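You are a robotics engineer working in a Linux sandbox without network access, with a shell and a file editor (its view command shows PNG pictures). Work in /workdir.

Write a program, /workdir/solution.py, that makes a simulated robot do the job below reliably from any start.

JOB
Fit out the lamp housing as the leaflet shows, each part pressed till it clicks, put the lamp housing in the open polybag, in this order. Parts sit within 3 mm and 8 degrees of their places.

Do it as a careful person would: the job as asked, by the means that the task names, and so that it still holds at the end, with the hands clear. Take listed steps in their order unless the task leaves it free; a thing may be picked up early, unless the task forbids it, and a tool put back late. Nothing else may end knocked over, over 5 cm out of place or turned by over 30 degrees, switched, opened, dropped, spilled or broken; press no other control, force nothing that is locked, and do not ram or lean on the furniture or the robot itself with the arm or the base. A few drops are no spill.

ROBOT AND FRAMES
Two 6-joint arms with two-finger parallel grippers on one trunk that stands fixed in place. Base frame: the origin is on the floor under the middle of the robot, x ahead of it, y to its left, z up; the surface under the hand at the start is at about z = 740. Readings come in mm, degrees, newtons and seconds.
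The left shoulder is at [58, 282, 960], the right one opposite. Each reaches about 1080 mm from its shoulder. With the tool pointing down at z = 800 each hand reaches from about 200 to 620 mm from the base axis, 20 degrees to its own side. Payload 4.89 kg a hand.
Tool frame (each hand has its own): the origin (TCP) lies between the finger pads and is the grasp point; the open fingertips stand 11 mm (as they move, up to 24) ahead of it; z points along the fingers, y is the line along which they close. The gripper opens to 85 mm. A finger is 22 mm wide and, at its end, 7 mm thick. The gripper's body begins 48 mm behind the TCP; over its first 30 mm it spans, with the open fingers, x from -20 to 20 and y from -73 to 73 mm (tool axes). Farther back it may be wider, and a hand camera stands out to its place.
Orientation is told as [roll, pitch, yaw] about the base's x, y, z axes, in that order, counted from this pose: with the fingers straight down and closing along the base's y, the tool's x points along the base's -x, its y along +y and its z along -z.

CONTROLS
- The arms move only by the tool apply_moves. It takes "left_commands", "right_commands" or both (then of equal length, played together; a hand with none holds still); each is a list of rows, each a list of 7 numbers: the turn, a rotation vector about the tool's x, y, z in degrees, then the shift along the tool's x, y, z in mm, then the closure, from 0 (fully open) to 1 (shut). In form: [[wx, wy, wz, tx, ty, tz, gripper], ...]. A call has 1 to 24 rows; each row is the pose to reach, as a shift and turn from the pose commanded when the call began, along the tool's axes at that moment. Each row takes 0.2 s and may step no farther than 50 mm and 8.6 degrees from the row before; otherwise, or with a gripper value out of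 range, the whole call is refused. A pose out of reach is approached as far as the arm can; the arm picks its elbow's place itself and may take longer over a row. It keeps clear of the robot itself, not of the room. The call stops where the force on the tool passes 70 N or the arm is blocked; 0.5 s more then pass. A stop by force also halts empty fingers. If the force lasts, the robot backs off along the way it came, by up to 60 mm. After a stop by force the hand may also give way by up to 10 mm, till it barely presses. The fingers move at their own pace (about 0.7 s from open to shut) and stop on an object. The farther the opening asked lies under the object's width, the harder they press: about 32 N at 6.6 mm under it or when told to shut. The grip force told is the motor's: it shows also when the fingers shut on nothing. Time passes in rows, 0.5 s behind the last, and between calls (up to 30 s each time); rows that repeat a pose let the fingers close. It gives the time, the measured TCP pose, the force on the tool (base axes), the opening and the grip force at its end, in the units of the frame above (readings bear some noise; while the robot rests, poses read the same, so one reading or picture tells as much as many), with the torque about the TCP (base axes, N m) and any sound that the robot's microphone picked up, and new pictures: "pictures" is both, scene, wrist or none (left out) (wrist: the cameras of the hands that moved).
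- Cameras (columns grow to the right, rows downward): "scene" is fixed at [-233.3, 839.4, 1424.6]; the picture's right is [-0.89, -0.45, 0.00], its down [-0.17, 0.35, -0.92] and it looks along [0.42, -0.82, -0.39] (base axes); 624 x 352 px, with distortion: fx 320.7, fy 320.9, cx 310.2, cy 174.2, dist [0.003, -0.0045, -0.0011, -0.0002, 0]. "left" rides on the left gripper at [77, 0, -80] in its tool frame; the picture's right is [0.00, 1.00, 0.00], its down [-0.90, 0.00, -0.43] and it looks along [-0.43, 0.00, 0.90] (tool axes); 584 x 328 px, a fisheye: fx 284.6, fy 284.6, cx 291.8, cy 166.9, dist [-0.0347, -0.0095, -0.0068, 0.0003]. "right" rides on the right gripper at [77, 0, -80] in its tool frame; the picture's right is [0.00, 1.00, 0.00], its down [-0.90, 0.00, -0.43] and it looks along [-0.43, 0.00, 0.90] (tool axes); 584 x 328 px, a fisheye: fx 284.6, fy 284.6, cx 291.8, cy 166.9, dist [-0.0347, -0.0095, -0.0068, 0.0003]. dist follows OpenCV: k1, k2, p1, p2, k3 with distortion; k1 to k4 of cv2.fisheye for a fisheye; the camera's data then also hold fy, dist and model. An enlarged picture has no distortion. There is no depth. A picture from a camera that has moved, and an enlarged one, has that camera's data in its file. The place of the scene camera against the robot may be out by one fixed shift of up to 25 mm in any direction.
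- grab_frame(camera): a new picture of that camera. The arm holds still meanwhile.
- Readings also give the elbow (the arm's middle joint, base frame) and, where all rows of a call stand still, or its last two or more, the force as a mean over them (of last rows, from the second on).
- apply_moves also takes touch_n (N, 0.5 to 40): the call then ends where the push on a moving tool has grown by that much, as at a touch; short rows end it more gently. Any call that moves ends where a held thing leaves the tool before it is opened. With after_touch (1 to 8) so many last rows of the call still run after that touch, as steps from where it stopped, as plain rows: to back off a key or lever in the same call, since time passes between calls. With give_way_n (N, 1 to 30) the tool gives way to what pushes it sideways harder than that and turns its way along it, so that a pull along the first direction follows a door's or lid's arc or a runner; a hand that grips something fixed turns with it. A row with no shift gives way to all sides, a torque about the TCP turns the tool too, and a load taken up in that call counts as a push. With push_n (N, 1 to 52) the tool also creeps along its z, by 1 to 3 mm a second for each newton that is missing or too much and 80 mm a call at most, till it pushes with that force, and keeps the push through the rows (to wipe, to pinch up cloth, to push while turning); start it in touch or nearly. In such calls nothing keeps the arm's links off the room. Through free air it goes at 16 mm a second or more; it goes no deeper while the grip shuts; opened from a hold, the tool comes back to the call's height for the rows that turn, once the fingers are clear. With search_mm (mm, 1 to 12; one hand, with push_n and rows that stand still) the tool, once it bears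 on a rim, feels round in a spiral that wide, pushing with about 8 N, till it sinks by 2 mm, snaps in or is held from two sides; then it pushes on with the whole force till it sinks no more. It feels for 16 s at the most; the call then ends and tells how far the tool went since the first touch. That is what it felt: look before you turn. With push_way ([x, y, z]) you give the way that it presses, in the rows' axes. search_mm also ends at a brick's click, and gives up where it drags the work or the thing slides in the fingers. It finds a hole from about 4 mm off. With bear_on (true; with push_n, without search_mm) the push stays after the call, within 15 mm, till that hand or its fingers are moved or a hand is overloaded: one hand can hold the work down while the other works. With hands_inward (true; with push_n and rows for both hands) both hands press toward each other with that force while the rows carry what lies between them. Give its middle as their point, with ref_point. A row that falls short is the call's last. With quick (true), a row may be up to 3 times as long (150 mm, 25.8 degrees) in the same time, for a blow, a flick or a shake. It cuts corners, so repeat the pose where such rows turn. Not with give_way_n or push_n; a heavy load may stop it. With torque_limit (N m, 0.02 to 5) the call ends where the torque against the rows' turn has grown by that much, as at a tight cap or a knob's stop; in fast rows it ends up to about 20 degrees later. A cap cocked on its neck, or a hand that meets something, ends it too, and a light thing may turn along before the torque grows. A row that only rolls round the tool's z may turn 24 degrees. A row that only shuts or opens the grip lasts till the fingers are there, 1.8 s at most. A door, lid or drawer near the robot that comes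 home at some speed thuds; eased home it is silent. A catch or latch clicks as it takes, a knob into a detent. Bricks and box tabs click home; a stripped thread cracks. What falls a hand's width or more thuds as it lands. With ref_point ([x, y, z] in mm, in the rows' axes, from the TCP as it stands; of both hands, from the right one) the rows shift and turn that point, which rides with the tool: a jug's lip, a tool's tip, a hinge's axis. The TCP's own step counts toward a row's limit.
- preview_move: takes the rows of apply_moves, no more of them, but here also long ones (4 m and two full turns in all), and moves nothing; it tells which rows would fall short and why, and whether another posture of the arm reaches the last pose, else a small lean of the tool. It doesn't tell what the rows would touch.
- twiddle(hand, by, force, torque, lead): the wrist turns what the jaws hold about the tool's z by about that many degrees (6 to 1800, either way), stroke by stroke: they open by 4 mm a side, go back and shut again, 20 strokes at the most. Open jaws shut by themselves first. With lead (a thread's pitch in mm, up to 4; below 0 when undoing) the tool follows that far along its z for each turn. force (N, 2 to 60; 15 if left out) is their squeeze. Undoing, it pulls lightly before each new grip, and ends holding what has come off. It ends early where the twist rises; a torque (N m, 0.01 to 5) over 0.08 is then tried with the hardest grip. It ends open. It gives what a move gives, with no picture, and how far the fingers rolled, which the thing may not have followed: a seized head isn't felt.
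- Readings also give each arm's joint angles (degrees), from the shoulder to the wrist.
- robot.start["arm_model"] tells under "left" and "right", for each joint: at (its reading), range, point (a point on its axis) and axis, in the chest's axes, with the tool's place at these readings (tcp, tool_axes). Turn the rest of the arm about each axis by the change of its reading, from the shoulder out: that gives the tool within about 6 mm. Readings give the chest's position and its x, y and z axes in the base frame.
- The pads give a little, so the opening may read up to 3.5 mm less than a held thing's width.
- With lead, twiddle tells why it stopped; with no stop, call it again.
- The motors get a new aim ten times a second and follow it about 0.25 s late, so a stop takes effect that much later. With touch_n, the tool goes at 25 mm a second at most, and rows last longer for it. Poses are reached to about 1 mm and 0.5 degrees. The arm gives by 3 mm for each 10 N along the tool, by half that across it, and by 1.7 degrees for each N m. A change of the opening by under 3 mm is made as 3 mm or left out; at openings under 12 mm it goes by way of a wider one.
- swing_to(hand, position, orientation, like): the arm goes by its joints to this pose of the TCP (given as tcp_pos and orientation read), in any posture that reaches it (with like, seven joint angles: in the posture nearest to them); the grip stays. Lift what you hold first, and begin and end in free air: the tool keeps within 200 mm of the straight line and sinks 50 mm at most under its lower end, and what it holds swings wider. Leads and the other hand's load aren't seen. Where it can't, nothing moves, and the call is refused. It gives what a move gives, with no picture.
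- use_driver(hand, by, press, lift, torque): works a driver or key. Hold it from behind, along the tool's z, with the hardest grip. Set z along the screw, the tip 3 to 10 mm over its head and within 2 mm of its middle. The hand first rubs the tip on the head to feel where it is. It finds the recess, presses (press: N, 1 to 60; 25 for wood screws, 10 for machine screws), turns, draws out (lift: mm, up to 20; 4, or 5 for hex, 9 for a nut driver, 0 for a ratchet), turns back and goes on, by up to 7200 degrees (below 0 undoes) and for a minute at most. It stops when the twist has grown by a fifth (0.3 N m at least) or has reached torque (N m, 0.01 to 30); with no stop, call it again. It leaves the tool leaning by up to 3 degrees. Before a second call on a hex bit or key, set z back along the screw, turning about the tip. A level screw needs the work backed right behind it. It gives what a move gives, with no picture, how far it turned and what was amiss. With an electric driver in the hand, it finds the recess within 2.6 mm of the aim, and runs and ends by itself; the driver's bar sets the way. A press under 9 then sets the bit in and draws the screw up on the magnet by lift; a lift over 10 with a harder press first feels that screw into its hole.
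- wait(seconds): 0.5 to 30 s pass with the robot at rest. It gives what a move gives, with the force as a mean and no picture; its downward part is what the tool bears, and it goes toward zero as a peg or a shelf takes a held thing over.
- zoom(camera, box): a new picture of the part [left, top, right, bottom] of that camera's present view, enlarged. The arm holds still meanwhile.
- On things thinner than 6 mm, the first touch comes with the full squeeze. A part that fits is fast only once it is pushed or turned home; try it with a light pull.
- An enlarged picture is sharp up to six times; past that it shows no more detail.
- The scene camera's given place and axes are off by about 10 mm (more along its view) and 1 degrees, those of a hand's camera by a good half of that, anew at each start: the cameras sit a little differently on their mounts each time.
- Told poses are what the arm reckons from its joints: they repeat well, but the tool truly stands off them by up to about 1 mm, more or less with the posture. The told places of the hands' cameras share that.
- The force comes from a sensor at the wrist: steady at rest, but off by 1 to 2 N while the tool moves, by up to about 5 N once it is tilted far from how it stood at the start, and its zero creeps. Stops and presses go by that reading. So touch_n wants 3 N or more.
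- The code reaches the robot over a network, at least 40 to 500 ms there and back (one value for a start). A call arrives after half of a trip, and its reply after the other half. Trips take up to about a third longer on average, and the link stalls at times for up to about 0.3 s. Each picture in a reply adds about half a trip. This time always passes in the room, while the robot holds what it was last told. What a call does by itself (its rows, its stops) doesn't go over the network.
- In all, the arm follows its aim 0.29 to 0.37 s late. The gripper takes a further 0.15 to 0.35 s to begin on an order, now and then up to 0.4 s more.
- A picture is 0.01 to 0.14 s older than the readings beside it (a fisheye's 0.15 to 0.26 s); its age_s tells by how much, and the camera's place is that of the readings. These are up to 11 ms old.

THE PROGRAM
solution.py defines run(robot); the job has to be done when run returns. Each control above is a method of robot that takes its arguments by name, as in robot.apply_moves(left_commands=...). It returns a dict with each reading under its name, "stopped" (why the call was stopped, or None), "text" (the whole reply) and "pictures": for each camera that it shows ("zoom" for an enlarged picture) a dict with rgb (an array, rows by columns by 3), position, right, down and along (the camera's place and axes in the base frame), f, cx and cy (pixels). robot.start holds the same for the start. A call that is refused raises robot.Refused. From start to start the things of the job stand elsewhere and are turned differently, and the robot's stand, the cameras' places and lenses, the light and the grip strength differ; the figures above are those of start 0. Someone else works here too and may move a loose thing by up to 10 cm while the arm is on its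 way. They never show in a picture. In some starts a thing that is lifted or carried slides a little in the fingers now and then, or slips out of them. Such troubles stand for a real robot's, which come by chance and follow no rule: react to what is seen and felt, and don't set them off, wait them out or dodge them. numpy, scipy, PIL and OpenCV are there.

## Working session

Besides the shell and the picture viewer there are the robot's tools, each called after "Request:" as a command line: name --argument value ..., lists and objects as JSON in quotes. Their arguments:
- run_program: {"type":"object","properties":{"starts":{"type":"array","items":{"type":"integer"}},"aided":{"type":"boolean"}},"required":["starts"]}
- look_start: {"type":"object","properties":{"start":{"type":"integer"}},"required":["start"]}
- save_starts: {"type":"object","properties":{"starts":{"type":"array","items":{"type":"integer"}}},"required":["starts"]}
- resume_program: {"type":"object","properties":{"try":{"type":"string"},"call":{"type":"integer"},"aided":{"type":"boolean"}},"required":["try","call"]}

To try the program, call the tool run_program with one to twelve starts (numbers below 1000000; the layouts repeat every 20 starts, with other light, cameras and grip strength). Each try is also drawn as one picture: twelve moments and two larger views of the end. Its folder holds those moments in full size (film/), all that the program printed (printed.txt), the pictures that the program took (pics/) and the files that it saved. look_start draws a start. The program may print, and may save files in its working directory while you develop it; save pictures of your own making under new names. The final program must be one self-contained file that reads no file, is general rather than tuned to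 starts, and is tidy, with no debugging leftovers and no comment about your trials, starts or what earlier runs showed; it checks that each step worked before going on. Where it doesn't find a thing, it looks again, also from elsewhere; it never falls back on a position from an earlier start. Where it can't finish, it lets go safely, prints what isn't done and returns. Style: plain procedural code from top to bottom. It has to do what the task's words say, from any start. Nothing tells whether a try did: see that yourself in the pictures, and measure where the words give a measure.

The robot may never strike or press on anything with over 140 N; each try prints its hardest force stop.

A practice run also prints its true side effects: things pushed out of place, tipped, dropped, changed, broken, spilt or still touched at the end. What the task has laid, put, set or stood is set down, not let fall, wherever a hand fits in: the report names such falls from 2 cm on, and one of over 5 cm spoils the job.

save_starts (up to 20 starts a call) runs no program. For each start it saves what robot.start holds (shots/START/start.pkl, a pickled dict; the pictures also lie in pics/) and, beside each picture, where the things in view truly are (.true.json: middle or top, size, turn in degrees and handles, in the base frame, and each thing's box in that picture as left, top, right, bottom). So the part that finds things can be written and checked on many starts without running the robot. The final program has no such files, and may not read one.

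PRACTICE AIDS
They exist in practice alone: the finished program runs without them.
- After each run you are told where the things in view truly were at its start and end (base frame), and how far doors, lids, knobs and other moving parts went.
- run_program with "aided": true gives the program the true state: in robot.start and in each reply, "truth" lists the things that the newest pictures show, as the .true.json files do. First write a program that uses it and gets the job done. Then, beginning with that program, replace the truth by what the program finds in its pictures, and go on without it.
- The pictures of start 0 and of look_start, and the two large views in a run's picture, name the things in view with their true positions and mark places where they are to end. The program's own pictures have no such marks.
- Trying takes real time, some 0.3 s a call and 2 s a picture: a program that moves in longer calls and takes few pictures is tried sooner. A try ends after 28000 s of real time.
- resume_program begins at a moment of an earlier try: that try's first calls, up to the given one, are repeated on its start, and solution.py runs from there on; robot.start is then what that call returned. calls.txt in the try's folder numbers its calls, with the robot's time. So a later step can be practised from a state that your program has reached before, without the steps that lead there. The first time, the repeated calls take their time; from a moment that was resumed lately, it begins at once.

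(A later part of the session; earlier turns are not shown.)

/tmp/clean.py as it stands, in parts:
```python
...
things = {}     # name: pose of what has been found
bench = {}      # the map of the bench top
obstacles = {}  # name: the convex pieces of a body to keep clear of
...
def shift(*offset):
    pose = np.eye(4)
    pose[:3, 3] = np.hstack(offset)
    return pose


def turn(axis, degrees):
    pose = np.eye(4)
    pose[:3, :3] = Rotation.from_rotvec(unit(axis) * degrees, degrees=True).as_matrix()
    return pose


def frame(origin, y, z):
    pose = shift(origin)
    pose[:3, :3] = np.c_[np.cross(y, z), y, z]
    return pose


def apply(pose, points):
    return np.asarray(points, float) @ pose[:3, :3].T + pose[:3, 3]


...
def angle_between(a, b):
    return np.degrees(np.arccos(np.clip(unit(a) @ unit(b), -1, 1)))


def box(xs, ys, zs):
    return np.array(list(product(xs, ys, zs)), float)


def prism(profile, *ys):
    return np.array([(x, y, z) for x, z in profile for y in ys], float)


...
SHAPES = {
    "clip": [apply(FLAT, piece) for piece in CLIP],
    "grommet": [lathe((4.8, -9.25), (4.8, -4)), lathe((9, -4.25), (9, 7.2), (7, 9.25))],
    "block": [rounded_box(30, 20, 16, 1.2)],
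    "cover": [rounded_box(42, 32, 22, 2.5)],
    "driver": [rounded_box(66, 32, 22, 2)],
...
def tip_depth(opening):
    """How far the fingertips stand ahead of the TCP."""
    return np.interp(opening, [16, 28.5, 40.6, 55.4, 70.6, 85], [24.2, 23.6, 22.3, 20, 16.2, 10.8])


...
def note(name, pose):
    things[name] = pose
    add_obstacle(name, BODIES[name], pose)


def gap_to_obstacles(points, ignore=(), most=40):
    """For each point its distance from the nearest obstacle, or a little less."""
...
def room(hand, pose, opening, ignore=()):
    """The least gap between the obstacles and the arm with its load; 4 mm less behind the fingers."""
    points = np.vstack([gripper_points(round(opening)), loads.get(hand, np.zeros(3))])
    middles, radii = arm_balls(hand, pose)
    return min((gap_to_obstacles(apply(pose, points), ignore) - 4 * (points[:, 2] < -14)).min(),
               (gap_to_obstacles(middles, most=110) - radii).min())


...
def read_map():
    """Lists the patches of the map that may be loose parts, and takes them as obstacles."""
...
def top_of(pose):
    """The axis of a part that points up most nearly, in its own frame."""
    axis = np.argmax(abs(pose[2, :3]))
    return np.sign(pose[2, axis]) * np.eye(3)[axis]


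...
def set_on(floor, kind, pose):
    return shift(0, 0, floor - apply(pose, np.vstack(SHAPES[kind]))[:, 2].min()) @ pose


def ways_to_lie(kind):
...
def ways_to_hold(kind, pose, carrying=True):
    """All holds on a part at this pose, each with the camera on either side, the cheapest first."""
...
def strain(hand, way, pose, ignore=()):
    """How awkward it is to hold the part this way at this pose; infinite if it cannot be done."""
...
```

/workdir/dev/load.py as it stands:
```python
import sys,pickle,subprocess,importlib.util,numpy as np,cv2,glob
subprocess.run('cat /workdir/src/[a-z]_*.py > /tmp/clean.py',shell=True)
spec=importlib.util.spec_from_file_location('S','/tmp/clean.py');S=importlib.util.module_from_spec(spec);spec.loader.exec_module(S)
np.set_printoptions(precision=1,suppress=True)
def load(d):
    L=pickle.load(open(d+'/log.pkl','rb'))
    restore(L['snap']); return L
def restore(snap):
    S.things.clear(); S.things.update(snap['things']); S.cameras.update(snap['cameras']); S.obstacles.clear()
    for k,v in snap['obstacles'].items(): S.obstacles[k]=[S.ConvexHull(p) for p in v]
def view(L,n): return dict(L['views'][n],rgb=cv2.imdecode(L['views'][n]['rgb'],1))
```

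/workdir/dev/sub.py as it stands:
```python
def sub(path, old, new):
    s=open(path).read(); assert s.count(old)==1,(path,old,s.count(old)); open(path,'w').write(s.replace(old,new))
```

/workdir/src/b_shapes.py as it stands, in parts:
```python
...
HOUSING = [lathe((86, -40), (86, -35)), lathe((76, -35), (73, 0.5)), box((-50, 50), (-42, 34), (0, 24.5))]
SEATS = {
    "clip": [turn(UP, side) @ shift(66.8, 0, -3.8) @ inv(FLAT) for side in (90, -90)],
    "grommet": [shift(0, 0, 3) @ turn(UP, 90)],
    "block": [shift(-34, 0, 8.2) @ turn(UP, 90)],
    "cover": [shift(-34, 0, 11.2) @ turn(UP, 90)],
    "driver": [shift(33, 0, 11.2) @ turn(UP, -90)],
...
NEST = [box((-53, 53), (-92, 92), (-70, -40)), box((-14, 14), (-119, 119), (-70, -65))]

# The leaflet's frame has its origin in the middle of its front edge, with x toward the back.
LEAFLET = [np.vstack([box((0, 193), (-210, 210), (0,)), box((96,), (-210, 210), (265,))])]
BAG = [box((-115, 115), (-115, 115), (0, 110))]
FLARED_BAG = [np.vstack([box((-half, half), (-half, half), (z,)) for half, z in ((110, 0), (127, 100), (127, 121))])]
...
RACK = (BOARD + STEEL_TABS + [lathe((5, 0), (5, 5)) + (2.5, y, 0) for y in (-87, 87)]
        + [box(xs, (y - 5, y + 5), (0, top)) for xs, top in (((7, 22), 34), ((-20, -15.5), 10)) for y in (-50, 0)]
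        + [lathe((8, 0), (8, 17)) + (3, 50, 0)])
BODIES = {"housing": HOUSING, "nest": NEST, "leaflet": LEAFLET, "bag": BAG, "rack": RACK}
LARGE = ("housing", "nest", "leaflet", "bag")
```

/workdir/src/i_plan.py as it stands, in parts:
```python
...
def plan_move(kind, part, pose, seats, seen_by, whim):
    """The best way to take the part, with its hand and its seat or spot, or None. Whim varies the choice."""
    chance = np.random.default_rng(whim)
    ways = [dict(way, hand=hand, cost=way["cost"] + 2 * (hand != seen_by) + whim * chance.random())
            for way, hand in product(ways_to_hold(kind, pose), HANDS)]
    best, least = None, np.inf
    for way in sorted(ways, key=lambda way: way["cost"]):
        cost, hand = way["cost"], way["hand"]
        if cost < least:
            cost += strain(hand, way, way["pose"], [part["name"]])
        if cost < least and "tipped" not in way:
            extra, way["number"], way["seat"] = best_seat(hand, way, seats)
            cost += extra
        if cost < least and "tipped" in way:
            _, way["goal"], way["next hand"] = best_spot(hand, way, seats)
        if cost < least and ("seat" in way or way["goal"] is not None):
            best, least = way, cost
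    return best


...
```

View /workdir/v/m.png

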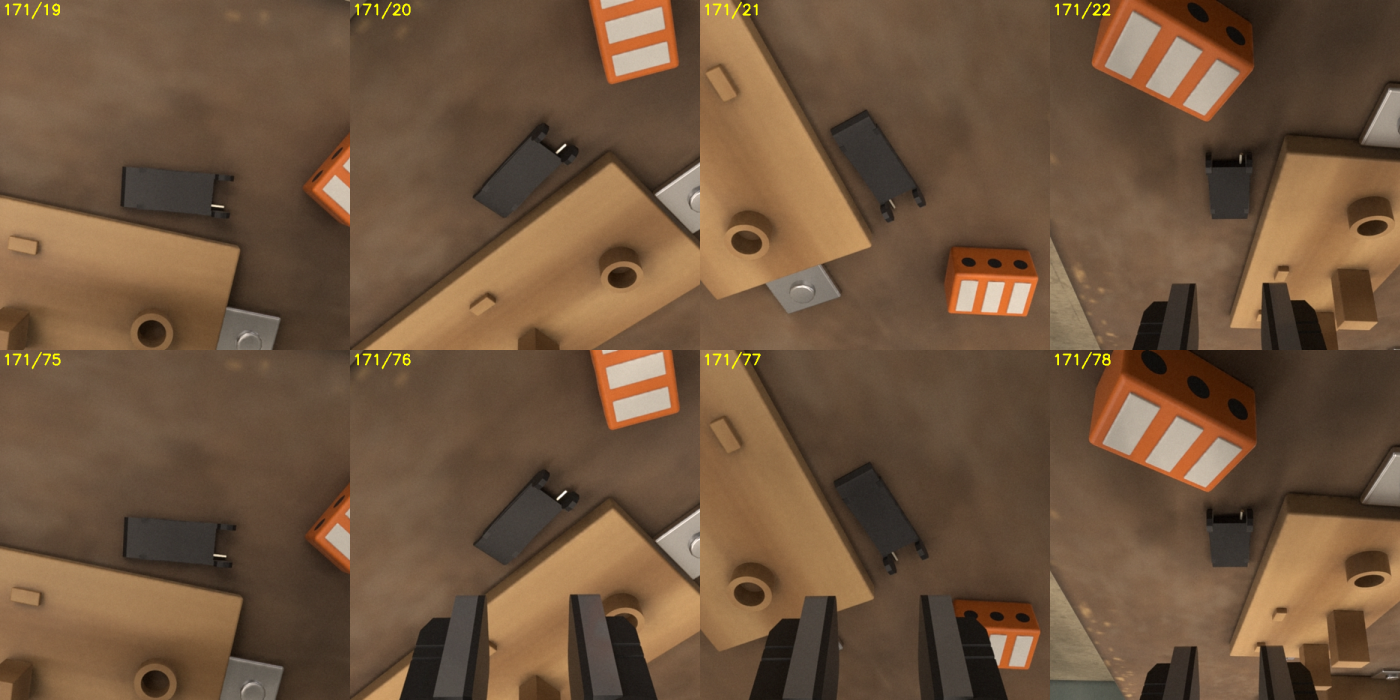

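```bash
cd /workdir && cat > dev/t50.py <<'E'
# where has a loose part no grip?  t50.py RUN start...
import sys; sys.path.insert(0,'/workdir/dev')
from load import *
import time
from itertools import product
rng=np.random.default_rng(int(sys.argv[2]))
out=[]
for s in sys.argv[2:]:
    L=load(f'/workdir/runs/0{sys.argv[1]}_start{s}')
    snap=[e for e in L['events'] if e[0]=='pose'][0][-1]; restore(snap)
    starts=[h[0].points.mean(0) for k,h in S.obstacles.items() if k.startswith('part')]
    for k in [k for k in S.obstacles if k.startswith('part')]: del S.obstacles[k]
    H=S.things['housing'][:3,3]
    for n in range(400):
        kind=rng.choice(['clip','clip','clip','clip','grommet','block','cover','driver'])
        a=starts[rng.integers(len(starts))]; t=rng.random()**1.5
        p=a+(H-a)*t; p[:2]+=rng.normal(0,45,2)
        lies=S.ways_to_lie(kind); P=S.set_on(740,kind,S.shift(p)@S.turn(S.UP,rng.uniform(0,360))@lies[rng.integers(len(lies))])
        pts=S.apply(P,np.vstack(S.SHAPES[kind]))
        gaps={k:S.gap_to_obstacles(pts,[o for o in S.obstacles if o!=k]).min() for k in ('housing','nest','leaflet','bag','rack')}
        k=min(gaps,key=gaps.get)
        if gaps[k]<0: continue
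        ok=any(S.strain(h,w,w['pose'])<np.inf for w,h in product(S.ways_to_hold(kind,P),S.HANDS)) if gaps[k]<40 else True
        out.append((s,kind,k,gaps[k],ok,P))
pickle.dump(out,open(f'/tmp/t50_{sys.argv[2]}.pkl','wb'))
E
(timeout 550 python3 dev/t50.py 51 170 171 172 173 174 175 & timeout 550 python3 dev/t50.py 51 176 177 178 179 180 181; wait)
cat > dev/t51.py <<'E'
import sys; sys.path.insert(0,'/workdir/dev')
from load import *
out=sum((pickle.load(open(f,'rb')) for f in glob.glob('/tmp/t50_*.pkl')),[])
print(len(out),sum(not o[4] for o in out))
for k in ('housing','nest','leaflet','bag','rack'):
    print(k,[(f'{a}-{b}',sum(1 for o in out if o[2]==k and a<=o[3]<b),sum(1 for o in out if o[2]==k and a<=o[3]<b and not o[4])) for a,b in ((0,3),(3,8),(8,15),(15,25),(25,40))])
for o in out:
    if not o[4]:
        L=load(f'/workdir/runs/051_start{o[0]}'); restore([e for e in L['events'] if e[0]=='pose'][0][-1])
        print(o[0],o[1],o[2],round(o[3],1),'top',S.top_of(o[5]),'rel',S.apply(np.linalg.inv(S.things[o[2]]),o[5][:3,3])[:2])
E
python3 dev/t51.py | head -70
```

```text
2991 93
housing [('0-3', 3, 0), ('3-8', 21, 0), ('8-15', 55, 13), ('15-25', 115, 9), ('25-40', 82, 1)]
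nest [('0-3', 78, 20), ('3-8', 122, 23), ('8-15', 145, 15), ('15-25', 174, 2), ('25-40', 187, 1)]
leaflet [('0-3', 1, 0), ('3-8', 12, 0), ('8-15', 9, 0), ('15-25', 30, 1), ('25-40', 56, 2)]
bag [('0-3', 6, 2), ('3-8', 6, 3), ('8-15', 8, 1), ('15-25', 11, 0), ('25-40', 8, 0)]
rack [('0-3', 31, 0), ('3-8', 58, 0), ('8-15', 87, 0), ('15-25', 95, 0), ('25-40', 156, 0)]
176 grommet housing 8.7 top [1. 0. 0.] rel [-74.3  18.1]
176 grommet housing 14.4 top [1. 0. 0.] rel [-97.   50.9]
177 grommet housing 8.7 top [1. 0. 0.] rel [-79.1   0.8]
177 grommet housing 21.1 top [1. 0. 0.] rel [92.6 68.8]
177 clip nest 3.1 top [-0. -0. -1.] rel [ 64.9 -36.5]
177 clip nest 8.0 top [-0. -1. -0.] rel [70.2 17.6]
177 clip nest 1.0 top [0. 1. 0.] rel [-37.  101.3]
177 grommet nest 5.4 top [1. 0. 0.] rel [68.3 54.5]
177 grommet nest 2.6 top [-0. -0. -1.] rel [ 64.6 -32.1]
177 clip nest 1.6 top [0. 1. 0.] rel [-66.3   8.7]
177 clip nest 4.1 top [0. 1. 0.] rel [-60.2  -2.9]
178 clip nest 3.7 top [-0. -1. -0.] rel [37.3 99.7]
178 clip nest 1.4 top [0. 1. 0.] rel [-68.9 -43.4]
178 grommet housing 8.7 top [1. 0. 0.] rel [83.2 43.1]
178 grommet nest 3.8 top [1. 0. 0.] rel [-66.7  16. ]
178 clip nest 8.6 top [0. 1. 0.] rel [-66.7  19.4]
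178 clip nest 0.8 top [-0. -0. -1.] rel [-69.3 -10.6]
178 block housing 9.8 top [0. 1. 0.] rel [-77.8 -20.2]
178 clip nest 0.9 top [-0. -1. -0.] rel [67.  34.6]
179 grommet housing 25.6 top [1. 0. 0.] rel [-110.7  -47.1]
179 clip nest 9.1 top [0. 1. 0.] rel [69.5 47.9]
179 grommet bag 2.4 top [1. 0. 0.] rel [-127.5  101. ]
179 grommet nest 5.8 top [1. 0. 0.] rel [68.7 36.4]
179 clip bag 4.9 top [0. 1. 0.] rel [-33.4 123.1]
179 clip housing 16.0 top [-0. -1. -0.] rel [-75.  -36.8]
179 grommet housing 11.2 top [1. 0. 0.] rel [-101.9   14.2]
179 clip nest 0.5 top [0. 0. 1.] rel [ -35.2 -118.8]
179 grommet housing 8.7 top [1. 0. 0.] rel [ 74.7 -44.9]
179 grommet nest 11.0 top [1. 0. 0.] rel [ 39.4 113.7]
179 grommet nest 3.5 top [1. 0. 0.] rel [-66.6 -49.6]
179 clip housing 16.0 top [0. 1. 0.] rel [78.4 22.5]
180 clip nest 3.0 top [0. 1. 0.] rel [75.5 69.5]
180 grommet leaflet 18.6 top [1. 0. 0.] rel [-26.9 147.1]
180 grommet nest 10.4 top [1. 0. 0.] rel [-59.6 112.3]
180 clip nest 6.5 top [-0. -1. -0.] rel [-73.4  10.6]
180 grommet housing 9.8 top [1. 0. 0.] rel [-79.5  58. ]
180 grommet housing 8.7 top [1. 0. 0.] rel [-87.9  18.4]
180 clip nest 3.3 top [0. 1. 0.] rel [-68.2  23.8]
180 grommet housing 8.7 top [1. 0. 0.] rel [-83.8 -16.5]
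180 grommet nest 0.1 top [1. 0. 0.] rel [-63.5  19.1]
181 clip nest 12.3 top [0. 1. 0.] rel [77.2 44.5]
181 clip housing 21.9 top [-0. -0. -1.] rel [ 94.  -17.1]
181 driver nest 0.4 top [0. 0. 1.] rel [89.1 16.7]
181 block housing 9.8 top [0. 1. 0.] rel [81.6 11.4]
181 grommet nest 6.6 top [1. 0. 0.] rel [69.5 44.5]
181 clip nest 9.4 top [-0. -0. -1.] rel [ 82.9 -43.8]
181 grommet nest 6.8 top [1. 0. 0.] rel [-71.4  33.2]
181 clip nest 8.2 top [-0. -1. -0.] rel [79.8 39.1]
181 clip nest 4.3 top [-0. -1. -0.] rel [70.2 21.8]
181 grommet nest 28.3 top [1. 0. 0.] rel [91.5 89.3]
170 grommet leaflet 29.0 top [1. 0. 0.] rel [-37.8 -55.2]
170 clip nest 2.9 top [-0. -0. -1.] rel [76.5  2.3]
170 clip nest 5.5 top [-0. -0. -1.] rel [70.8 58.7]
170 grommet housing 11.8 top [1. 0. 0.] rel [82.7 32.7]
170 clip nest 1.7 top [-0. -1. -0.] rel [63.1 11.7]
170 grommet housing 16.2 top [1. 0. 0.] rel [-85.9 -66.1]
171 grommet nest 1.5 top [1. 0. 0.] rel [-64.6  78.1]
171 grommet bag 6.3 top [1. 0. 0.] rel [-132.9   34.8]
171 block nest 21.7 top [0. 1. 0.] rel [ -60.5 -124.8]
171 cover bag 0.2 top [0. 1. 0.] rel [-50. 133.]
171 clip nest 13.8 top [0. 0. 1.] rel [ 87.3 -22.9]
172 clip nest 8.7 top [-0. -0. -1.] rel [82.  16.1]
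172 grommet housing 24.3 top [1. 0. 0.] rel [-106.7   54.4]
172 clip nest 4.1 top [0. 0. 1.] rel [69.2 19.5]
```

```bash
cd /workdir && cat src/d_see.py; grep -n "LEAFLET\|BODIES" src/*.py | grep -v "^src/b_"
```

```text
# ---------------------------------------------------------------- pictures

def picture_pose(picture):
    left, _, right = np.linalg.svd(np.c_[picture["right"], picture["down"], picture["along"]])
    pose = shift(picture["position"])
    pose[:3, :3] = left @ right
    return pose


def small_pose(numbers):
    pose = shift(numbers[:3])
    pose[:3, :3] = Rotation.from_rotvec(numbers[3:], degrees=True).as_matrix()
    return pose


def eye_of(view):
    """The camera's pose, corrected for how it really sits on its mount."""
    return view["told"] @ cameras[view["hand"]]["correction"] if view["hand"] else view["told"]


def project(view, points, eye=None):
    seen = apply(inv(eye_of(view) if eye is None else eye), points)
    return seen[..., :2] / np.maximum(seen[..., 2:], 1) * view["f"] + view["centre"]


def sample(image, pixels, outside=0):
    return cv2.remap(image, np.float32(pixels), None, cv2.INTER_LINEAR, borderValue=(outside,) * 3)


def silhouette(view, pieces, pose):
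    mask = np.zeros(view["rgb"].shape[:2], np.uint8)
    for piece in pieces:
        pixels = np.clip(project(view, apply(pose, piece)), -4000, 4000)
        cv2.fillConvexPoly(mask, cv2.convexHull(np.int32(pixels * 8)), 1, shift=3)
    return mask


def grown(mask, size):
    return cv2.dilate(np.uint8(mask), np.ones((size, size), np.uint8)) > 0


def shrunk(mask, size):
    return ~grown(~mask, size)


def photograph(robot, hand, target, radius):
    """An enlarged picture of what lies within the radius of the target."""
    camera = cameras[hand]
    ray = apply(inv(tool_pose(hand) @ camera["mount"] @ camera["correction"]), target)
    middle = camera["centre"] + camera["f"] * np.radians(angle_between(ray, UP)) * ray[:2] / (norm(ray[:2]) + 1e-9)
    half = np.clip(camera["f"] * np.arctan(radius / norm(ray)), 45, min(camera["size"]) / 2)
    middle = np.clip(middle, half, camera["size"] - half)
    picture = robot.zoom(camera=hand, box=[*map(float, middle - half), *map(float, middle + half)])["pictures"]["zoom"]
    in_front = finger_shape(readings[hand + "_opening"]) + ([loads[hand]] if hand in loads else [])
    return {"hand": hand, "rgb": picture["rgb"], "f": picture["f"], "centre": np.array([picture["cx"], picture["cy"]]),
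            "told": picture_pose(picture), "in front": in_front, "tool": tool_pose(hand)}


def in_sight(target, eye):
    """Whether no large thing stands between the eye and a place on the bench."""
    line = target + np.outer(range(12, 200, 6), unit(eye - target))
    others = [name for name in obstacles if name not in LARGE]
    return (gap_to_obstacles(line, others) > np.minimum(9, norm(line - target, axis=1) / 8)).all()


def viewpoint(hand, target, distance, azimuth, elevation, unhidden):
    """The free tool pose from which the camera sees the target most nearly as wished, or None."""
    others = product(range(-160, 161, 20), (88, 80, 72, 64, 56, 48, 40), (1, 1.25, 1.5))
    wishes = [(azimuth, elevation, 1), *others]
    wishes.sort(key=lambda w: abs(w[0] - azimuth) + 2.5 * abs(w[1] - elevation) + 100 * w[2])
    facing = heading(wrist_of(hand, target, -UP)[1])
    for swing, slope, farther in wishes:
        stand = shift(target) @ turn(UP, facing + swing)
        eye = apply(stand @ turn(Y, slope), [-distance * farther, 0, 0])
        pose = stand @ turn(Y, 180 + slope - 64.5 - np.clip(slope - 64.5, 0, 12))
        pose[:3, 3] += eye - (pose @ cameras[hand]["mount"])[:3, 3]
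        if (spare_reach(hand, pose) > 3 and (not unhidden or in_sight(target, eye))
                and room(hand, pose, readings[hand + "_opening"]) > 22):
            return pose
    return None


def look(robot, hand, target, radius, distance, azimuth, elevation, unhidden=False):
    pose = viewpoint(hand, target, distance, azimuth, elevation, unhidden)
    if pose is None and unhidden:
        pose = viewpoint(hand, target, distance, azimuth, elevation, False)
    if pose is not None:
        go_to(robot, hand, pose)
    return photograph(robot, hand, target, radius)


def begin(robot):
    readings.update(robot.start)
    add_obstacle("table", [box((200, 1600), (-1000, 1000), (-50, 0))], shift(0, 0, TABLE))
    for hand in HANDS:
        picture = robot.start["pictures"][hand]
        jaws[hand] = 85
        cameras[hand] = {"mount": inv(tool_pose(hand)) @ picture_pose(picture), "correction": np.eye(4),
                         "f": picture["f"], "centre": np.array([picture["cx"], picture["cy"]]),
                         "size": np.array(picture["rgb"].shape[1::-1])}


src/c_arm.py:83:    add_obstacle(name, BODIES[name], pose)
src/f_fit.py:48:            pieces = FLARED_BAG if name == "bag" else BODIES[name]
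src/g_bench.py:7:LEAFLET_EDGE = (36, 250, 2, lambda x, y: (x > 0) & (abs(y) < 210))
src/g_bench.py:49:    likeness, pose = match(map_view(paper), paper, LEAFLET_EDGE, guess, 160, range(-30, 31, 3))
src/g_bench.py:51:    return likeness, fit_outline(views, LEAFLET, pose, (40, 30, 20, 12, 8, 5, 3), SLIDING)
```

```bash
cd /workdir && cat src/f_fit.py | head -75; cat dev/trace.py | head -120
```

```text
# ---------------------------------------------------------------- colours and outlines

def log_colours(view):
    colours = np.log(cv2.GaussianBlur(np.float32(view["rgb"]), (0, 0), 1) + 8)
    red, green, blue = colours.transpose(2, 0, 1)
    return np.dstack([blue - red, green - (red + blue) / 2, colours.mean(2)])


def tones(view):
    """How much cooler, greener and lighter than the bench top each pixel is."""
    if "tones" not in view:
        colours, hue = log_colours(view), cameras[view["hand"]]["bench hue"]
        wood = abs(colours[..., 0] - hue[0]) < 0.08
        view["tones"] = colours - np.float32([*hue, np.median(colours[wood if wood.mean() > 0.02 else ..., 2])])
    return view["tones"]


def ramp(values, low, high):
    return np.clip((values - low) / (high - low), 0, 1)


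def looks_like(kind, colours):
    """From 0 to 1 for each pixel: whether it has a colour of this kind of thing."""
    cool, _, light = colours.transpose(2, 0, 1)
    if kind == "bag":
        return ramp(cool, 0.02, 0.14)
    if kind == "housing":
        return ramp(cool, 0.15, 0.5)
    if kind == "rack":
        return ramp(cool, -0.02, -0.18) * ramp(cool, -0.6, -0.45)
    if kind == "block":
        patchy = np.max([ramp(cool, -0.25, -0.5), ramp(cool, 0.08, 0.26), ramp(light, 0.4, 0.6)], axis=0)
        return cv2.morphologyEx(patchy, cv2.MORPH_CLOSE, np.ones((19, 19), np.uint8))
    if kind in ("driver", "leaflet"):
        return ramp(cool, 0.06, 0.26)
    if kind == "cover":
        return ramp(cool, 0.06, 0.24) * ramp(light, 0.6, 0.4)
    darker = cv2.morphologyEx(light.copy(), cv2.MORPH_BLACKHAT, np.ones((101, 101), np.uint8))
    warmly_lit = ramp(darker, 0.7, 1) * ramp(cool, -0.3, -0.2) * ramp(light, -0.2, -0.5)
    return np.maximum(ramp(cool, 0.06, 0.24) * ramp(light, 0.3, 0.1), warmly_lit)


def hidden_in(view, but=None):
    """The pixels where the fingers or the large things hide the bench."""
    hidden = fingers_in(view)
    for name in LARGE:
        if name in things and name != but:
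            pieces = FLARED_BAG if name == "bag" else BODIES[name]
            hidden |= grown(silhouette(view, pieces, things[name]), 11)
    return hidden


def marked(view, kind):
    """The view with its likeness to a kind of thing; what is hidden is unknown."""
    return dict(view, like=np.float32(np.where(hidden_in(view, kind), np.nan, looks_like(kind, tones(view)))))


def outline(view, pieces, pose, count=130):
    """Points of the thing that lie on its outline in the view, with the outward normals in the picture."""
    starts, ends = [], []
    for piece in pieces:
        points = apply(pose, piece)
        hull = cv2.convexHull(np.float32(project(view, points)), returnPoints=False).ravel()
        starts.append(points[hull])
        ends.append(points[np.roll(hull, -1)])
    starts, ends = np.vstack(starts), np.vstack(ends)
    edges = project(view, ends) - project(view, starts)
    lengths = norm(edges, axis=1) + 1e-9
    steps = np.linspace(0, lengths.sum(), int(count * len(pieces) ** 0.5), endpoint=False)
    edge = np.searchsorted(np.cumsum(lengths), steps)
    points = ends[edge] + (starts - ends)[edge] * ((np.cumsum(lengths)[edge] - steps) / lengths[edge])[:, None]
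    normals = edges[edge, ::-1] * [1, -1] / lengths[edge, None]
    outer = sample(silhouette(view, pieces, pose), [project(view, points) + 2 * normals])[0] == 0
    return points[outer], normals[outer]



# ======== dev trace
import pickle, time
np.set_printoptions(precision=1,suppress=True,linewidth=200)
LOG={'views':[],'events':[]}; TRUTH={}
OUT=open('trace.txt','w')
def say(*a): print('%6.1f'%readings['clock'],*a,file=OUT,flush=True)
def note_truth(r):
    if r.get('truth'):
        for name in {t['name'] for t in r['truth']}: TRUTH[name]=[t for t in r['truth'] if t['name']==name]
def wrap(name):
    def deco(f):
        old=globals()[name]; globals()[name]=lambda *a,**k: f(old,*a,**k)
    return deco
@wrap('play')
def _(old,robot,hand,steps,**o):
    r=old(robot,hand,steps,**o); LOG['calls']=LOG.get('calls',0)+1
    extra=[l for l in r['text'].split('\n') if not l.startswith(('left_','right_','chest','clock')) and 'allow a turn' not in l and 'changed by as much' not in l]
    rep=[l for l in extra if 'so far' in l]
    if rep==LOG.get('rep'): extra=[l for l in extra if l not in rep]
    LOG['rep']=rep
    if extra: say('   !',hand,tool_pose(hand)[:3,3],'F',r[hand+'_wrist_force'],'o',r[hand+'_opening'],extra)
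    return r
@wrap('photograph')
def _(old,robot,hand,target,radius):
    got={}
    class Spy:
        def zoom(self,**k): got.update(robot.zoom(**k)); return got
    v=old(Spy(),hand,target,radius); v['truth']=got.get('truth'); LOG['calls']=LOG.get('calls',0)+1
    v['n']=len(LOG['views']); LOG['views'].append(dict(v,rgb=cv2.imencode('.png',v['rgb'])[1],clock=readings['clock'],call=LOG['calls'])); return v
@wrap('best_route')
def _(old,hand,goal):
    t0=time.process_time(); r=old(hand,goal); start=tool_pose(hand); t0=time.process_time()-t0
    c=sum(risks(hand,[start]+r))
    if c>6:
        way=[p for a,b in zip([start]+r,r) for p in way_between(hand,a,b,10)[1:]]
        rooms=[room(hand,p,readings[hand+'_opening']) for p in way]; i=int(np.argmin(rooms))
        say('   RISK %.0f'%c,hand,'load' if hand in loads else '',start[:3,3].round(),r[0][:3,3].round(),goal[:3,3].round(),'room %.0f at %d/%d'%(rooms[i],i,len(way)),'reach %.0f'%min(spare_reach(hand,p) for p in way),'cpu %.1f'%t0)
    return r
@wrap('viewpoint')
def _(old,*a):
    p=old(*a)
    if p is None: say('NO VIEWPOINT',a)
    return p
def snapshot(): return pickle.loads(pickle.dumps(dict(things=things,cameras=cameras,obstacles={k:[h.points for h in v] for k,v in obstacles.items()})))
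@wrap('survey')
def _(old,robot):
    ok=old(robot); say('survey',ok,{k:(v[:2,3].round().tolist(),round(heading(v[:3,0]))) for k,v in things.items()},[(min(p['misfits'],key=p['misfits'].get),p['middle'][:2].round().tolist()) for p in bench.get('parts',[])]); return ok
@wrap('find_pose')
def _(old,kind,views,part):
    s,P=old(kind,views,part); LOG['events'].append(('pose',kind,[v['n'] for v in views],{k:v for k,v in part.items() if k!='inside'},s,P,snapshot()))
    say('pose',kind,views[0]['hand'],'%.2f'%s,None if P is None else (P[:3,3],(P[2,:3]*100).round(),round(heading(P[:3,0]))),'views',[v['n'] for v in views],'call',LOG['calls']); return s,P
@wrap('plan_move')
def _(old,*a):
    w=old(*a)
    if w is None: say('NO PLAN')
    else: say('plan','%s cost %.1f close %s tilt %.0f open +%.0f %s'%(w['hand'],w['cost'],'xyz'[np.argmax(abs(w['grip'][:3,1]))],angle_between((w['pose']@w['grip'])[:3,2],-UP),w['opening']-w['width'],'SEAT %d'%w['number'] if 'seat' in w else 'roll %.0f to %s next %s'%(norm(rotation_vector(w['tipped'])),w['goal'][:2,3].round(),w['next hand'])))
    return w
@wrap('still_there')
def _(old,robot,hand,kind,pose):
    ok=old(robot,hand,kind,pose); LOG['events'].append(('there',kind,[len(LOG['views'])-1],None,ok,pose,snapshot()))
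    if not ok: say('NOT THERE view',len(LOG['views'])-1)
    return ok
@wrap('take')
def _(old,robot,way):
    g=way['grip']; ok=old(robot,way); h=way['hand']; say('take' if ok else 'TAKE FAILED','o',readings[h+'_opening'],'grip N',readings[h+'_finger_force'],'missed',(inv(g)@way['grip'])[:3,3],'call',LOG['calls']); return ok
@wrap('look_at_housing')
def _(old,robot,hand):
    H=things['housing']; n=len(LOG['views']); ok=old(robot,hand); D=inv(H)@things['housing']
    LOG['events'].append(('housing',LOG.get('kind'),list(range(n,len(LOG['views']))),None,ok,LOG.get('grip'),snapshot()))
    say('housing',ok,D[:2,3],'%.1f'%heading(D[:3,0]),'views',list(range(n,len(LOG['views'])))); return ok
@wrap('search_for_housing')
def _(old,robot,hand,swing):
    n=len(LOG['views']); ok=old(robot,hand,swing); P=things['housing']; LOG['events'].append(('housing',None,list(range(n,len(LOG['views']))),None,ok,None,snapshot()))
    say('search housing',ok,apply(P,[0,0,-7.8]),'tilt %.1f yaw %.1f'%(angle_between(P[:3,2],UP),heading(P[:3,0])),'views',n); return ok
@wrap('find_bag')
def _(old,views):
    l,P=old(views); say('bag %.2f'%l,P[:2,3],round(heading(P[:3,0])),'view',views[0]['n']); return l,P
@wrap('carry_housing')
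def _(old,robot,hand):
    r=old(robot,hand); say('carried' if r else 'CARRY FAILED'); return r
@wrap('plan_spreading')
def _(old,part,whim):
    w=old(part,whim); say('SPREAD',part['middle'][:2].round(),'view',len(LOG['views'])-1,None if w is None else '%s width %.0f cost %.2f at %s to %s'%(w['hand'],w['width'],w['cost'],(w['pose']@w['grip'])[:2,3].round(),w['goal'][:2,3].round())); return w
@wrap('stray_on_housing')
def _(old,robot,kind):
    p=old(robot,kind); LOG['events'].append(('stray',kind,[len(LOG['views'])-1],{k:list(v) for k,v in fitted.items()},p,None,snapshot()))
    say('deck clear' if p is None else 'STRAY',*([] if p is None else [apply(inv(things['housing']),p.mean(0))[:2].round(),len(p)]),'view',len(LOG['views'])-1); return p
@wrap('lower')
def _(old,robot,hand,goal,*hs):
    r=old(robot,hand,goal,*hs)
    if hand in loads or jaws[hand]==0 or r: say('   lower',tool_pose(hand)[:3,3]-goal[:3,3],'F',readings[hand+'_wrist_force'],'touch' if r else 'free')
    return r
@wrap('feel_seat')
def _(old,robot,way,offset):
    r=old(robot,way,offset); hand=way['hand']; LOG['goal']=things['housing']@way['seat']@way['grip']
    say('   lower',tool_pose(hand)[:3,3]-LOG['goal'][:3,3],'%.0fN'%(push_of(hand)-r[1])); return r
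@wrap('press')
def _(old,robot,hand,unloaded,depth):
    old(robot,hand,unloaded,depth); say('press' if clicked() else 'PRESS FAILED',tool_pose(hand)[:3,3]-LOG['goal'][:3,3],'F',readings[hand+'_wrist_force'])
@wrap('press_home')
def _(old,robot,way):
    LOG['kind'],LOG['grip']=way['kind'],way['grip']; r=old(robot,way); LOG['kind']=None
    if not r: say('SEAT FAILED')
    return r
@wrap('run')
def _(old,robot):
    try: old(robot)
    finally:
        LOG['bench']={k:(np.float16(v) if k in('tones','quality') else v) for k,v in bench.items() if k not in('space','inland','parts')}; LOG['snap']=snapshot()
        say('END cpu %.0f'%time.process_time(),'calls',LOG.get('calls')); pickle.dump(LOG,open('log.pkl','wb'))
```

```bash
cd /workdir && cat > dev/t52.py <<'E'
# which extra grips solve the no-grip cases?
import sys; sys.path.insert(0,'/workdir/dev')
from load import *
from itertools import product
from numpy.linalg import inv,norm
out=[o for o in sum((pickle.load(open(f,'rb')) for f in sorted(glob.glob('/tmp/t50_*.pkl'))),[]) if not o[4]]
out=out[int(sys.argv[1])::2]
def footprint(kind,P):
    m=np.zeros((120,120),np.uint8)
    for p in S.SHAPES[kind]: cv2.fillConvexPoly(m,cv2.convexHull(np.int32((S.apply(P,p)[:,:2]-P[:2,3]+60)*8)),1,shift=3)
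    y,x=np.nonzero(m); return np.c_[x-60+P[0,3],y-60+P[1,3],0*x+740.]
cur=None
for s,kind,k,gap,_,P in out:
    if s!=cur:
        L=load(f'/workdir/runs/051_start{s}'); restore([e for e in L['events'] if e[0]=='pose'][0][-1]); cur=s
        for n in [n for n in S.obstacles if n.startswith('part')]: del S.obstacles[n]
    g=footprint(kind,P); found={}
    for lean in (0,30,45,55,63,70):
      for over in (12,7):
        for swing,sg,hand in product(range(0,360,10),(1,-1),S.HANDS):
            if (lean,over) in found: break
            pose=S.shift(P[:2,3],740)@S.turn(S.UP,swing)@S.turn(S.UP,0); body=S.apply(inv(pose),g)
            # wrist leans toward +x; the pad's foremost corner reaches `over` mm into the part
            z=-S.apply(S.turn(S.Y,lean),S.UP); front=body[:,0].max()-over
            across=body[body[:,0]>front][:,1]; width=np.ptp(across)+1
            if width>70: continue
            tips=np.array([front+11*np.cos(np.radians(lean)),across.mean(),1+11*np.sin(np.radians(lean))])
            way={'grip':S.frame(tips-S.tip_depth(width)*z,sg*S.Y,z),'width':width,'opening':width+6}
            if S.strain(hand,way,pose)<np.inf: found[lean,over]=swing
    print(s,kind,k,round(gap,1),S.apply(inv(S.things[k]),P[:3,3])[:2],sorted(found),flush=True)
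E
(timeout 550 python3 dev/t52.py 0 >/tmp/a0 & timeout 550 python3 dev/t52.py 1 > /tmp/a1; wait); cat /tmp/a0 /tmp/a1 | grep -c -v '\[\]$'; cat /tmp/a0 /tmp/a1 | sed 's/, /,/g' | cut -c1-130
```

```text
87
170 grommet leaflet 29.0 [-37.8 -55.2] [(0,7),(30,7),(30,12),(45,7),(45,12),(55,7),(55,12)]
170 clip nest 5.5 [70.8 58.7] [(0,7),(30,7),(30,12),(45,7),(55,7),(63,7)]
170 clip nest 1.7 [63.1 11.7] []
171 grommet nest 1.5 [-64.6  78.1] [(0,7),(30,7),(30,12),(45,7),(45,12),(55,7),(55,12)]
171 block nest 21.7 [ -60.5 -124.8] [(0,7),(0,12),(30,7),(30,12),(45,7),(45,12),(55,7),(55,12),(63,7),(63,12)]
171 clip nest 13.8 [ 87.3 -22.9] [(0,7),(0,12)]
172 grommet housing 24.3 [-106.7   54.4] [(0,7),(0,12),(30,7),(30,12),(45,7),(45,12),(55,7),(55,12),(63,7),(63,12)]
172 clip nest 15.0 [76.  23.1] [(30,7),(30,12),(45,7),(45,12),(55,7),(55,12)]
173 clip nest 6.7 [66.4 34.7] []
173 grommet nest 7.6 [71.7 80.5] [(0,7),(0,12),(30,7),(30,12),(45,7),(45,12),(55,7),(55,12),(63,7),(63,12)]
173 block nest 0.3 [ 30.8 107.8] [(0,7),(30,7),(30,12),(45,7),(45,12),(55,7),(55,12),(63,7),(63,12)]
173 grommet nest 3.4 [-40.5 105.3] [(0,7),(0,12),(30,7),(30,12),(45,7),(45,12),(55,7),(55,12)]
174 clip nest 1.0 [-63.1  60.8] [(0,7),(30,7),(45,7),(45,12),(55,7),(55,12),(63,7)]
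174 clip nest 1.7 [74.3 -8.3] [(0,7),(30,7),(30,12),(45,7),(45,12),(55,7),(55,12),(63,7)]
174 clip nest 10.9 [-68.1  -9.9] [(63,7)]
174 clip nest 13.9 [70.2 50.6] [(0,7),(30,7),(30,12),(45,7),(45,12),(55,7),(55,12),(63,7),(63,12)]
175 clip nest 6.1 [ 73.5 -25.9] [(30,7)]
175 clip housing 16.0 [77.   3.1] []
175 grommet nest 1.6 [ 65.9 -40. ] [(30,7)]
175 block nest 8.8 [ -59.6 -117.2] [(0,12),(30,7),(45,7),(45,12),(55,7),(55,12)]
175 grommet leaflet 28.4 [-37.7 -78.1] [(30,7),(30,12),(45,7),(45,12),(55,7),(55,12)]
175 clip housing 21.9 [ 86.6 -35.1] [(0,7),(0,12),(30,7),(30,12)]
176 grommet housing 14.4 [-97.   50.9] [(0,7),(0,12),(30,7),(30,12),(45,7),(45,12),(55,7),(55,12),(63,7),(63,12)]
177 grommet housing 21.1 [92.6 68.8] [(0,7),(0,12),(30,7),(30,12),(45,7),(45,12),(55,7),(55,12),(63,7),(63,12)]
177 clip nest 8.0 [70.2 17.6] [(30,7),(30,12),(45,7),(45,12),(55,7),(55,12),(63,7),(63,12)]
177 grommet nest 5.4 [68.3 54.5] [(0,7),(30,7),(30,12),(45,7),(45,12),(55,7),(55,12),(63,7)]
177 clip nest 1.6 [-66.3   8.7] [(30,7),(45,7),(45,12),(55,7),(55,12),(63,7),(63,12)]
178 clip nest 3.7 [37.3 99.7] [(0,7),(0,12),(30,7),(30,12),(45,7),(45,12),(55,7),(55,12),(63,7),(63,12)]
178 grommet housing 8.7 [83.2 43.1] [(0,7),(30,7),(30,12)]
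178 clip nest 8.6 [-66.7  19.4] [(45,7),(55,7),(63,7)]
178 block housing 9.8 [-77.8 -20.2] [(0,7),(30,7),(30,12),(45,7),(45,12),(55,7),(55,12),(63,7),(63,12)]
179 grommet housing 25.6 [-110.7  -47.1] [(0,7),(0,12),(30,7),(30,12),(45,7),(45,12),(55,7),(55,12),(63,7),(63,12)]
179 grommet bag 2.4 [-127.5  101. ] [(30,7),(30,12),(45,7),(45,12),(55,7),(55,12),(63,7),(63,12)]
179 clip bag 4.9 [-33.4 123.1] []
179 grommet housing 11.2 [-101.9   14.2] [(0,7),(0,12),(30,7),(30,12),(45,7),(45,12),(55,7),(55,12),(63,7),(63,12)]
179 grommet housing 8.7 [ 74.7 -44.9] [(0,7),(30,7),(30,12),(45,7),(45,12),(55,7),(55,12)]
179 grommet nest 3.5 [-66.6 -49.6] [(0,7),(30,7),(30,12),(45,7),(45,12),(55,7),(55,12),(63,7),(63,12)]
180 clip nest 3.0 [75.5 69.5] [(0,7),(0,12),(30,7),(30,12),(45,7)]
180 grommet nest 10.4 [-59.6 112.3] [(0,7),(0,12),(30,7),(30,12),(45,7),(45,12),(55,7),(55,12),(63,7),(63,12)]
180 grommet housing 9.8 [-79.5  58. ] [(0,7),(0,12),(30,7),(30,12),(45,7),(45,12),(55,7),(55,12),(63,7),(63,12)]
180 clip nest 3.3 [-68.2  23.8] [(30,7),(45,7),(45,12),(55,7),(55,12),(63,7)]
180 grommet nest 0.1 [-63.5  19.1] [(45,7),(55,7),(63,7)]
181 clip housing 21.9 [ 94.  -17.1] [(0,7),(0,12),(30,7),(30,12),(45,7),(45,12)]
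181 block housing 9.8 [81.6 11.4] [(0,7)]
181 clip nest 9.4 [ 82.9 -43.8] [(0,7),(0,12),(30,7),(30,12)]
181 clip nest 8.2 [79.8 39.1] [(0,7),(0,12)]
181 grommet nest 28.3 [91.5 89.3] [(0,7),(0,12),(30,7),(30,12),(45,7),(45,12),(55,7),(55,12),(63,7),(63,12)]
170 clip nest 2.9 [76.5  2.3] [(0,7),(30,7),(45,7),(63,7)]
170 grommet housing 11.8 [82.7 32.7] [(0,7),(30,7),(30,12),(45,7),(45,12),(55,7),(55,12),(63,7)]
170 grommet housing 16.2 [-85.9 -66.1] [(0,7),(0,12),(30,7),(30,12),(45,7),(45,12),(55,7),(55,12),(63,7),(63,12)]
171 grommet bag 6.3 [-132.9   34.8] [(30,7),(30,12),(45,7),(45,12),(55,7),(55,12),(63,7),(63,12)]
171 cover bag 0.2 [-50. 133.] [(63,7)]
172 clip nest 8.7 [82.  16.1] [(0,7),(0,12),(30,7),(30,12),(45,7),(45,12)]
172 clip nest 4.1 [69.2 19.5] [(30,7),(30,12),(45,7)]
172 clip nest 3.7 [ 40.1 101.2] [(0,7),(0,12),(30,7),(30,12),(45,7),(45,12),(55,7),(55,12),(63,7),(63,12)]
173 clip nest 12.2 [ -61.7 -114.9] [(0,12),(30,7),(30,12),(45,7),(45,12),(55,7),(55,12),(63,7),(63,12)]
173 clip nest 1.6 [-71.8  24.4] [(30,7),(30,12),(45,7),(45,12),(55,7),(55,12),(63,7),(63,12)]
173 grommet housing 20.9 [91. 70.] [(0,7),(0,12),(30,7),(30,12),(45,7),(45,12),(55,7),(55,12),(63,7),(63,12)]
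173 grommet housing 8.7 [-89.2 -17.3] [(0,7),(30,7),(30,12),(45,7),(45,12),(55,7),(55,12),(63,7),(63,12)]
174 clip nest 1.2 [-68.1  13.9] [(30,7),(45,7),(45,12),(55,7),(55,12),(63,7)]
174 grommet nest 1.2 [ 40.7 103.1] [(0,7),(0,12),(30,7),(30,12),(45,7),(45,12),(55,7),(55,12),(63,7),(63,12)]
174 cover nest 4.3 [82.2 26.8] [(0,7),(0,12),(30,7),(30,12),(45,7),(45,12),(55,7),(55,12),(63,7)]
174 clip nest 5.7 [64.3 61.4] [(30,7)]
175 grommet bag 11.3 [-135.3   43. ] [(30,7),(30,12),(45,7),(45,12),(55,7),(55,12),(63,7),(63,12)]
175 grommet nest 8.4 [-70.9 -62.8] [(0,7),(30,7),(30,12),(45,7),(45,12),(55,7),(55,12),(63,7),(63,12)]
175 clip nest 20.1 [  77.4 -122.3] [(0,7),(0,12),(30,7),(30,12)]
175 clip nest 5.7 [ 72.3 -50.7] [(0,7)]
175 clip bag 7.5 [-53.6 137.8] [(45,7),(55,7),(55,12),(63,7),(63,12)]
176 grommet housing 8.7 [-74.3  18.1] [(30,7),(30,12),(45,7),(45,12),(55,7),(55,12),(63,7),(63,12)]
177 grommet housing 8.7 [-79.1   0.8] [(30,7),(30,12),(45,7),(45,12),(55,7),(55,12),(63,7),(63,12)]
177 clip nest 3.1 [ 64.9 -36.5] [(30,7),(30,12),(45,7),(45,12),(55,7)]
177 clip nest 1.0 [-37.  101.3] [(30,7),(45,7)]
177 grommet nest 2.6 [ 64.6 -32.1] [(45,7),(55,7)]
177 clip nest 4.1 [-60.2  -2.9] []
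178 clip nest 1.4 [-68.9 -43.4] [(30,7),(30,12),(45,7),(45,12),(55,7),(55,12),(63,7),(63,12)]
178 grommet nest 3.8 [-66.7  16. ] [(45,7),(55,7),(63,7)]
178 clip nest 0.8 [-69.3 -10.6] [(30,7),(30,12),(45,7),(45,12),(55,7),(55,12),(63,7),(63,12)]
178 clip nest 0.9 [67.  34.6] [(0,7),(30,7),(30,12),(45,7),(45,12)]
179 clip nest 9.1 [69.5 47.9] [(0,7),(0,12),(30,7),(30,12),(45,7)]
179 grommet nest 5.8 [68.7 36.4] [(30,7),(30,12)]
179 clip housing 16.0 [-75.  -36.8] [(0,7),(30,7),(30,12),(45,7),(45,12),(55,7),(55,12),(63,7),(63,12)]
179 clip nest 0.5 [ -35.2 -118.8] [(55,7)]
179 grommet nest 11.0 [ 39.4 113.7] [(0,7),(0,12),(30,7),(30,12),(45,7),(45,12),(55,7),(55,12),(63,7),(63,12)]
179 clip housing 16.0 [78.4 22.5] [(30,7),(30,12)]
180 grommet leaflet 18.6 [-26.9 147.1] [(0,7),(0,12),(30,7),(30,12),(45,7),(45,12),(55,7),(55,12)]
180 clip nest 6.5 [-73.4  10.6] [(30,7),(30,12),(45,7),(45,12),(55,7),(55,12),(63,7),(63,12)]
180 grommet housing 8.7 [-87.9  18.4] [(0,7),(30,7),(30,12),(45,7),(45,12),(55,7),(55,12),(63,7),(63,12)]
180 grommet housing 8.7 [-83.8 -16.5] [(0,7),(30,7),(30,12),(45,7),(45,12),(55,7),(55,12),(63,7),(63,12)]
181 clip nest 12.3 [77.2 44.5] [(0,7),(0,12),(30,7),(30,12),(45,7),(45,12),(55,7),(55,12),(63,7),(63,12)]
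181 driver nest 0.4 [89.1 16.7] [(0,7),(0,12),(30,7),(30,12),(45,7),(45,12),(55,7)]
181 grommet nest 6.6 [69.5 44.5] []
181 grommet nest 6.8 [-71.4  33.2] [(30,7),(30,12),(45,7),(45,12),(55,7),(55,12),(63,7),(63,12)]
181 clip nest 4.3 [70.2 21.8] [(45,7),(55,7),(63,7)]
```

```bash
cd /workdir && cp -r src /tmp/src_051 && cat dev/sub.py && python3 - <<'E'
import sys; sys.path.insert(0,'dev')
from sub import sub
sub('src/b_shapes.py','''# The leaflet's frame has its origin in the middle of its front edge, with x toward the back.
LEAFLET = [np.vstack([box((0, 193), (-210, 210), (0,)), box((96,), (-210, 210), (265,))])]
''','''# The leaflet is a tent with open ends. Its frame has its origin in the middle of its front edge, x toward the back.
GABLE = [(0, 0), (193, 0), (96, 265)]
LEAFLET = [prism(GABLE, -210, 210)]
OPEN_LEAFLET = [prism(GABLE, -180, 180)] + [prism([(outer, 0), (inner, 0), (96, 238), (96, 265)], -210, 210)
                                            for outer, inner in ((0, 10), (193, 183))]
''')
sub('src/b_shapes.py','''BODIES = {"housing": HOUSING, "nest": NEST, "leaflet": LEAFLET, "bag": BAG, "rack": RACK}
LARGE = ("housing", "nest", "leaflet", "bag")
''','''BODIES = {"housing": HOUSING, "nest": NEST, "leaflet": OPEN_LEAFLET, "bag": BAG, "rack": RACK}
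LARGE = {"housing": HOUSING, "nest": NEST, "leaflet": LEAFLET, "bag": FLARED_BAG}  # what hides the bench
''')
sub('src/f_fit.py','''    for name in LARGE:
        if name in things and name != but:
            pieces = FLARED_BAG if name == "bag" else BODIES[name]
''','''    for name, pieces in LARGE.items():
        if name in things and name != but:
''')
sub('src/i_plan.py','''            cost += strain(hand, way, way["pose"], [part["name"]])
        if cost < least and "tipped" not in way:''','''            cost += (1 + whim) * strain(hand, way, way["pose"], [part["name"]])
        if cost < least and "tipped" not in way:''')
E
grep -n "LARGE" src/*.py
cat > dev/t53.py <<'E'
# plan for a logged pose with the present code: t53.py RUN START view whims...
import sys; sys.path.insert(0,'/workdir/dev')
from load import *
import time
L=load(f'/workdir/runs/0{sys.argv[1]}_start{sys.argv[2]}'); n=int(sys.argv[3])
what,kind,ns,part,sc,P,snap=[e for e in L['events'] if e[0]=='pose' and n in e[2]][0]; restore(snap)
S.bench.update({k:(np.float32(v) if k in('tones','quality') else v) for k,v in L['bench'].items()}); keep=dict(S.obstacles); S.read_map()
S.obstacles.clear(); S.obstacles.update(keep); S.note('leaflet',S.things['leaflet'])
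for whim in map(int,sys.argv[4:]):
    t0=time.time(); w=S.plan_move(kind,part,P,dict(enumerate(S.SEATS[kind])),'left',whim)
    if w is None: print(whim,None); continue
    T=w['pose']@w['grip']
    print(whim,w['hand'],'cost %.1f tilt %.0f open %.0f+%.0f'%(w['cost'],S.angle_between(T[:3,2],-S.UP),w['width'],w['opening']-w['width']),'room %.1f %.1f'%tuple(S.room(w['hand'],S.shift(0,0,h)@T,w['opening'],[part['name']]) for h in (0,4)),'closing',T[:3,1],'tips',S.apply(T,[0,0,24]),'%.1fs'%(time.time()-t0))
E
python3 dev/t53.py 51 171 19 0 1 2 3 4 5; python3 dev/t53.py 51 172 52 0 1 2;  python3 dev/t53.py 51 172 24 0 1 2
```

```text
def sub(path, old, new):
    s=open(path).read(); assert s.count(old)==1,(path,old,s.count(old)); open(path,'w').write(s.replace(old,new))
src/b_shapes.py:57:LARGE = {"housing": HOUSING, "nest": NEST, "leaflet": LEAFLET, "bag": FLARED_BAG}  # what hides the bench
src/d_see.py:62:    others = [name for name in obstacles if name not in LARGE]
src/f_fit.py:46:    for name, pieces in LARGE.items():
0 left cost 6.3 tilt 34 open 14+5 room 0.7 1.4 closing [ 1.   0.1 -0. ] tips [562.6 388.8 748.2] 0.5s
1 left cost 6.9 tilt 34 open 14+5 room 0.7 1.4 closing [ 1.   0.1 -0. ] tips [562.6 388.8 748.2] 0.5s
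2 left cost 8.0 tilt 34 open 14+5 room 0.7 1.4 closing [ 1.   0.1 -0. ] tips [562.6 388.8 748.2] 0.8s
3 left cost 8.4 tilt 34 open 14+5 room 0.7 1.4 closing [ 1.   0.1 -0. ] tips [562.6 388.8 748.2] 1.1s
4 left cost 7.1 tilt 34 open 14+5 room 0.7 1.4 closing [ 1.   0.1 -0. ] tips [562.6 388.8 748.2] 1.2s
5 left cost 18.2 tilt 14 open 14+10 room 0.5 3.5 closing [-1.  -0.1  0. ] tips [561.2 400.3 749.8] 1.9s
0 left cost 15.2 tilt 24 open 39+10 room 0.5 1.9 closing [ 1.  -0.2  0.1] tips [767.3 372.9 747.9] 1.4s
1 left cost 17.9 tilt 43 open 39+10 room 2.7 6.4 closing [ 1.  -0.2  0.1] tips [766.8 371.7 751.3] 1.9s
2 left cost 18.3 tilt 43 open 39+10 room 2.7 6.4 closing [-1.   0.2 -0.1] tips [766.8 371.7 751.3] 2.6s
0 left cost 17.4 tilt 45 open 39+10 room 2.2 6.2 closing [ 1.  -0.2 -0. ] tips [768.4 372.  747.9] 1.1s
1 left cost 17.9 tilt 45 open 39+10 room 2.2 6.2 closing [ 1.  -0.2 -0. ] tips [768.4 372.  747.9] 1.1s
2 left cost 18.3 tilt 45 open 39+10 room 2.2 6.2 closing [ 1.  -0.2 -0. ] tips [768.4 372.  747.9] 1.2s
```

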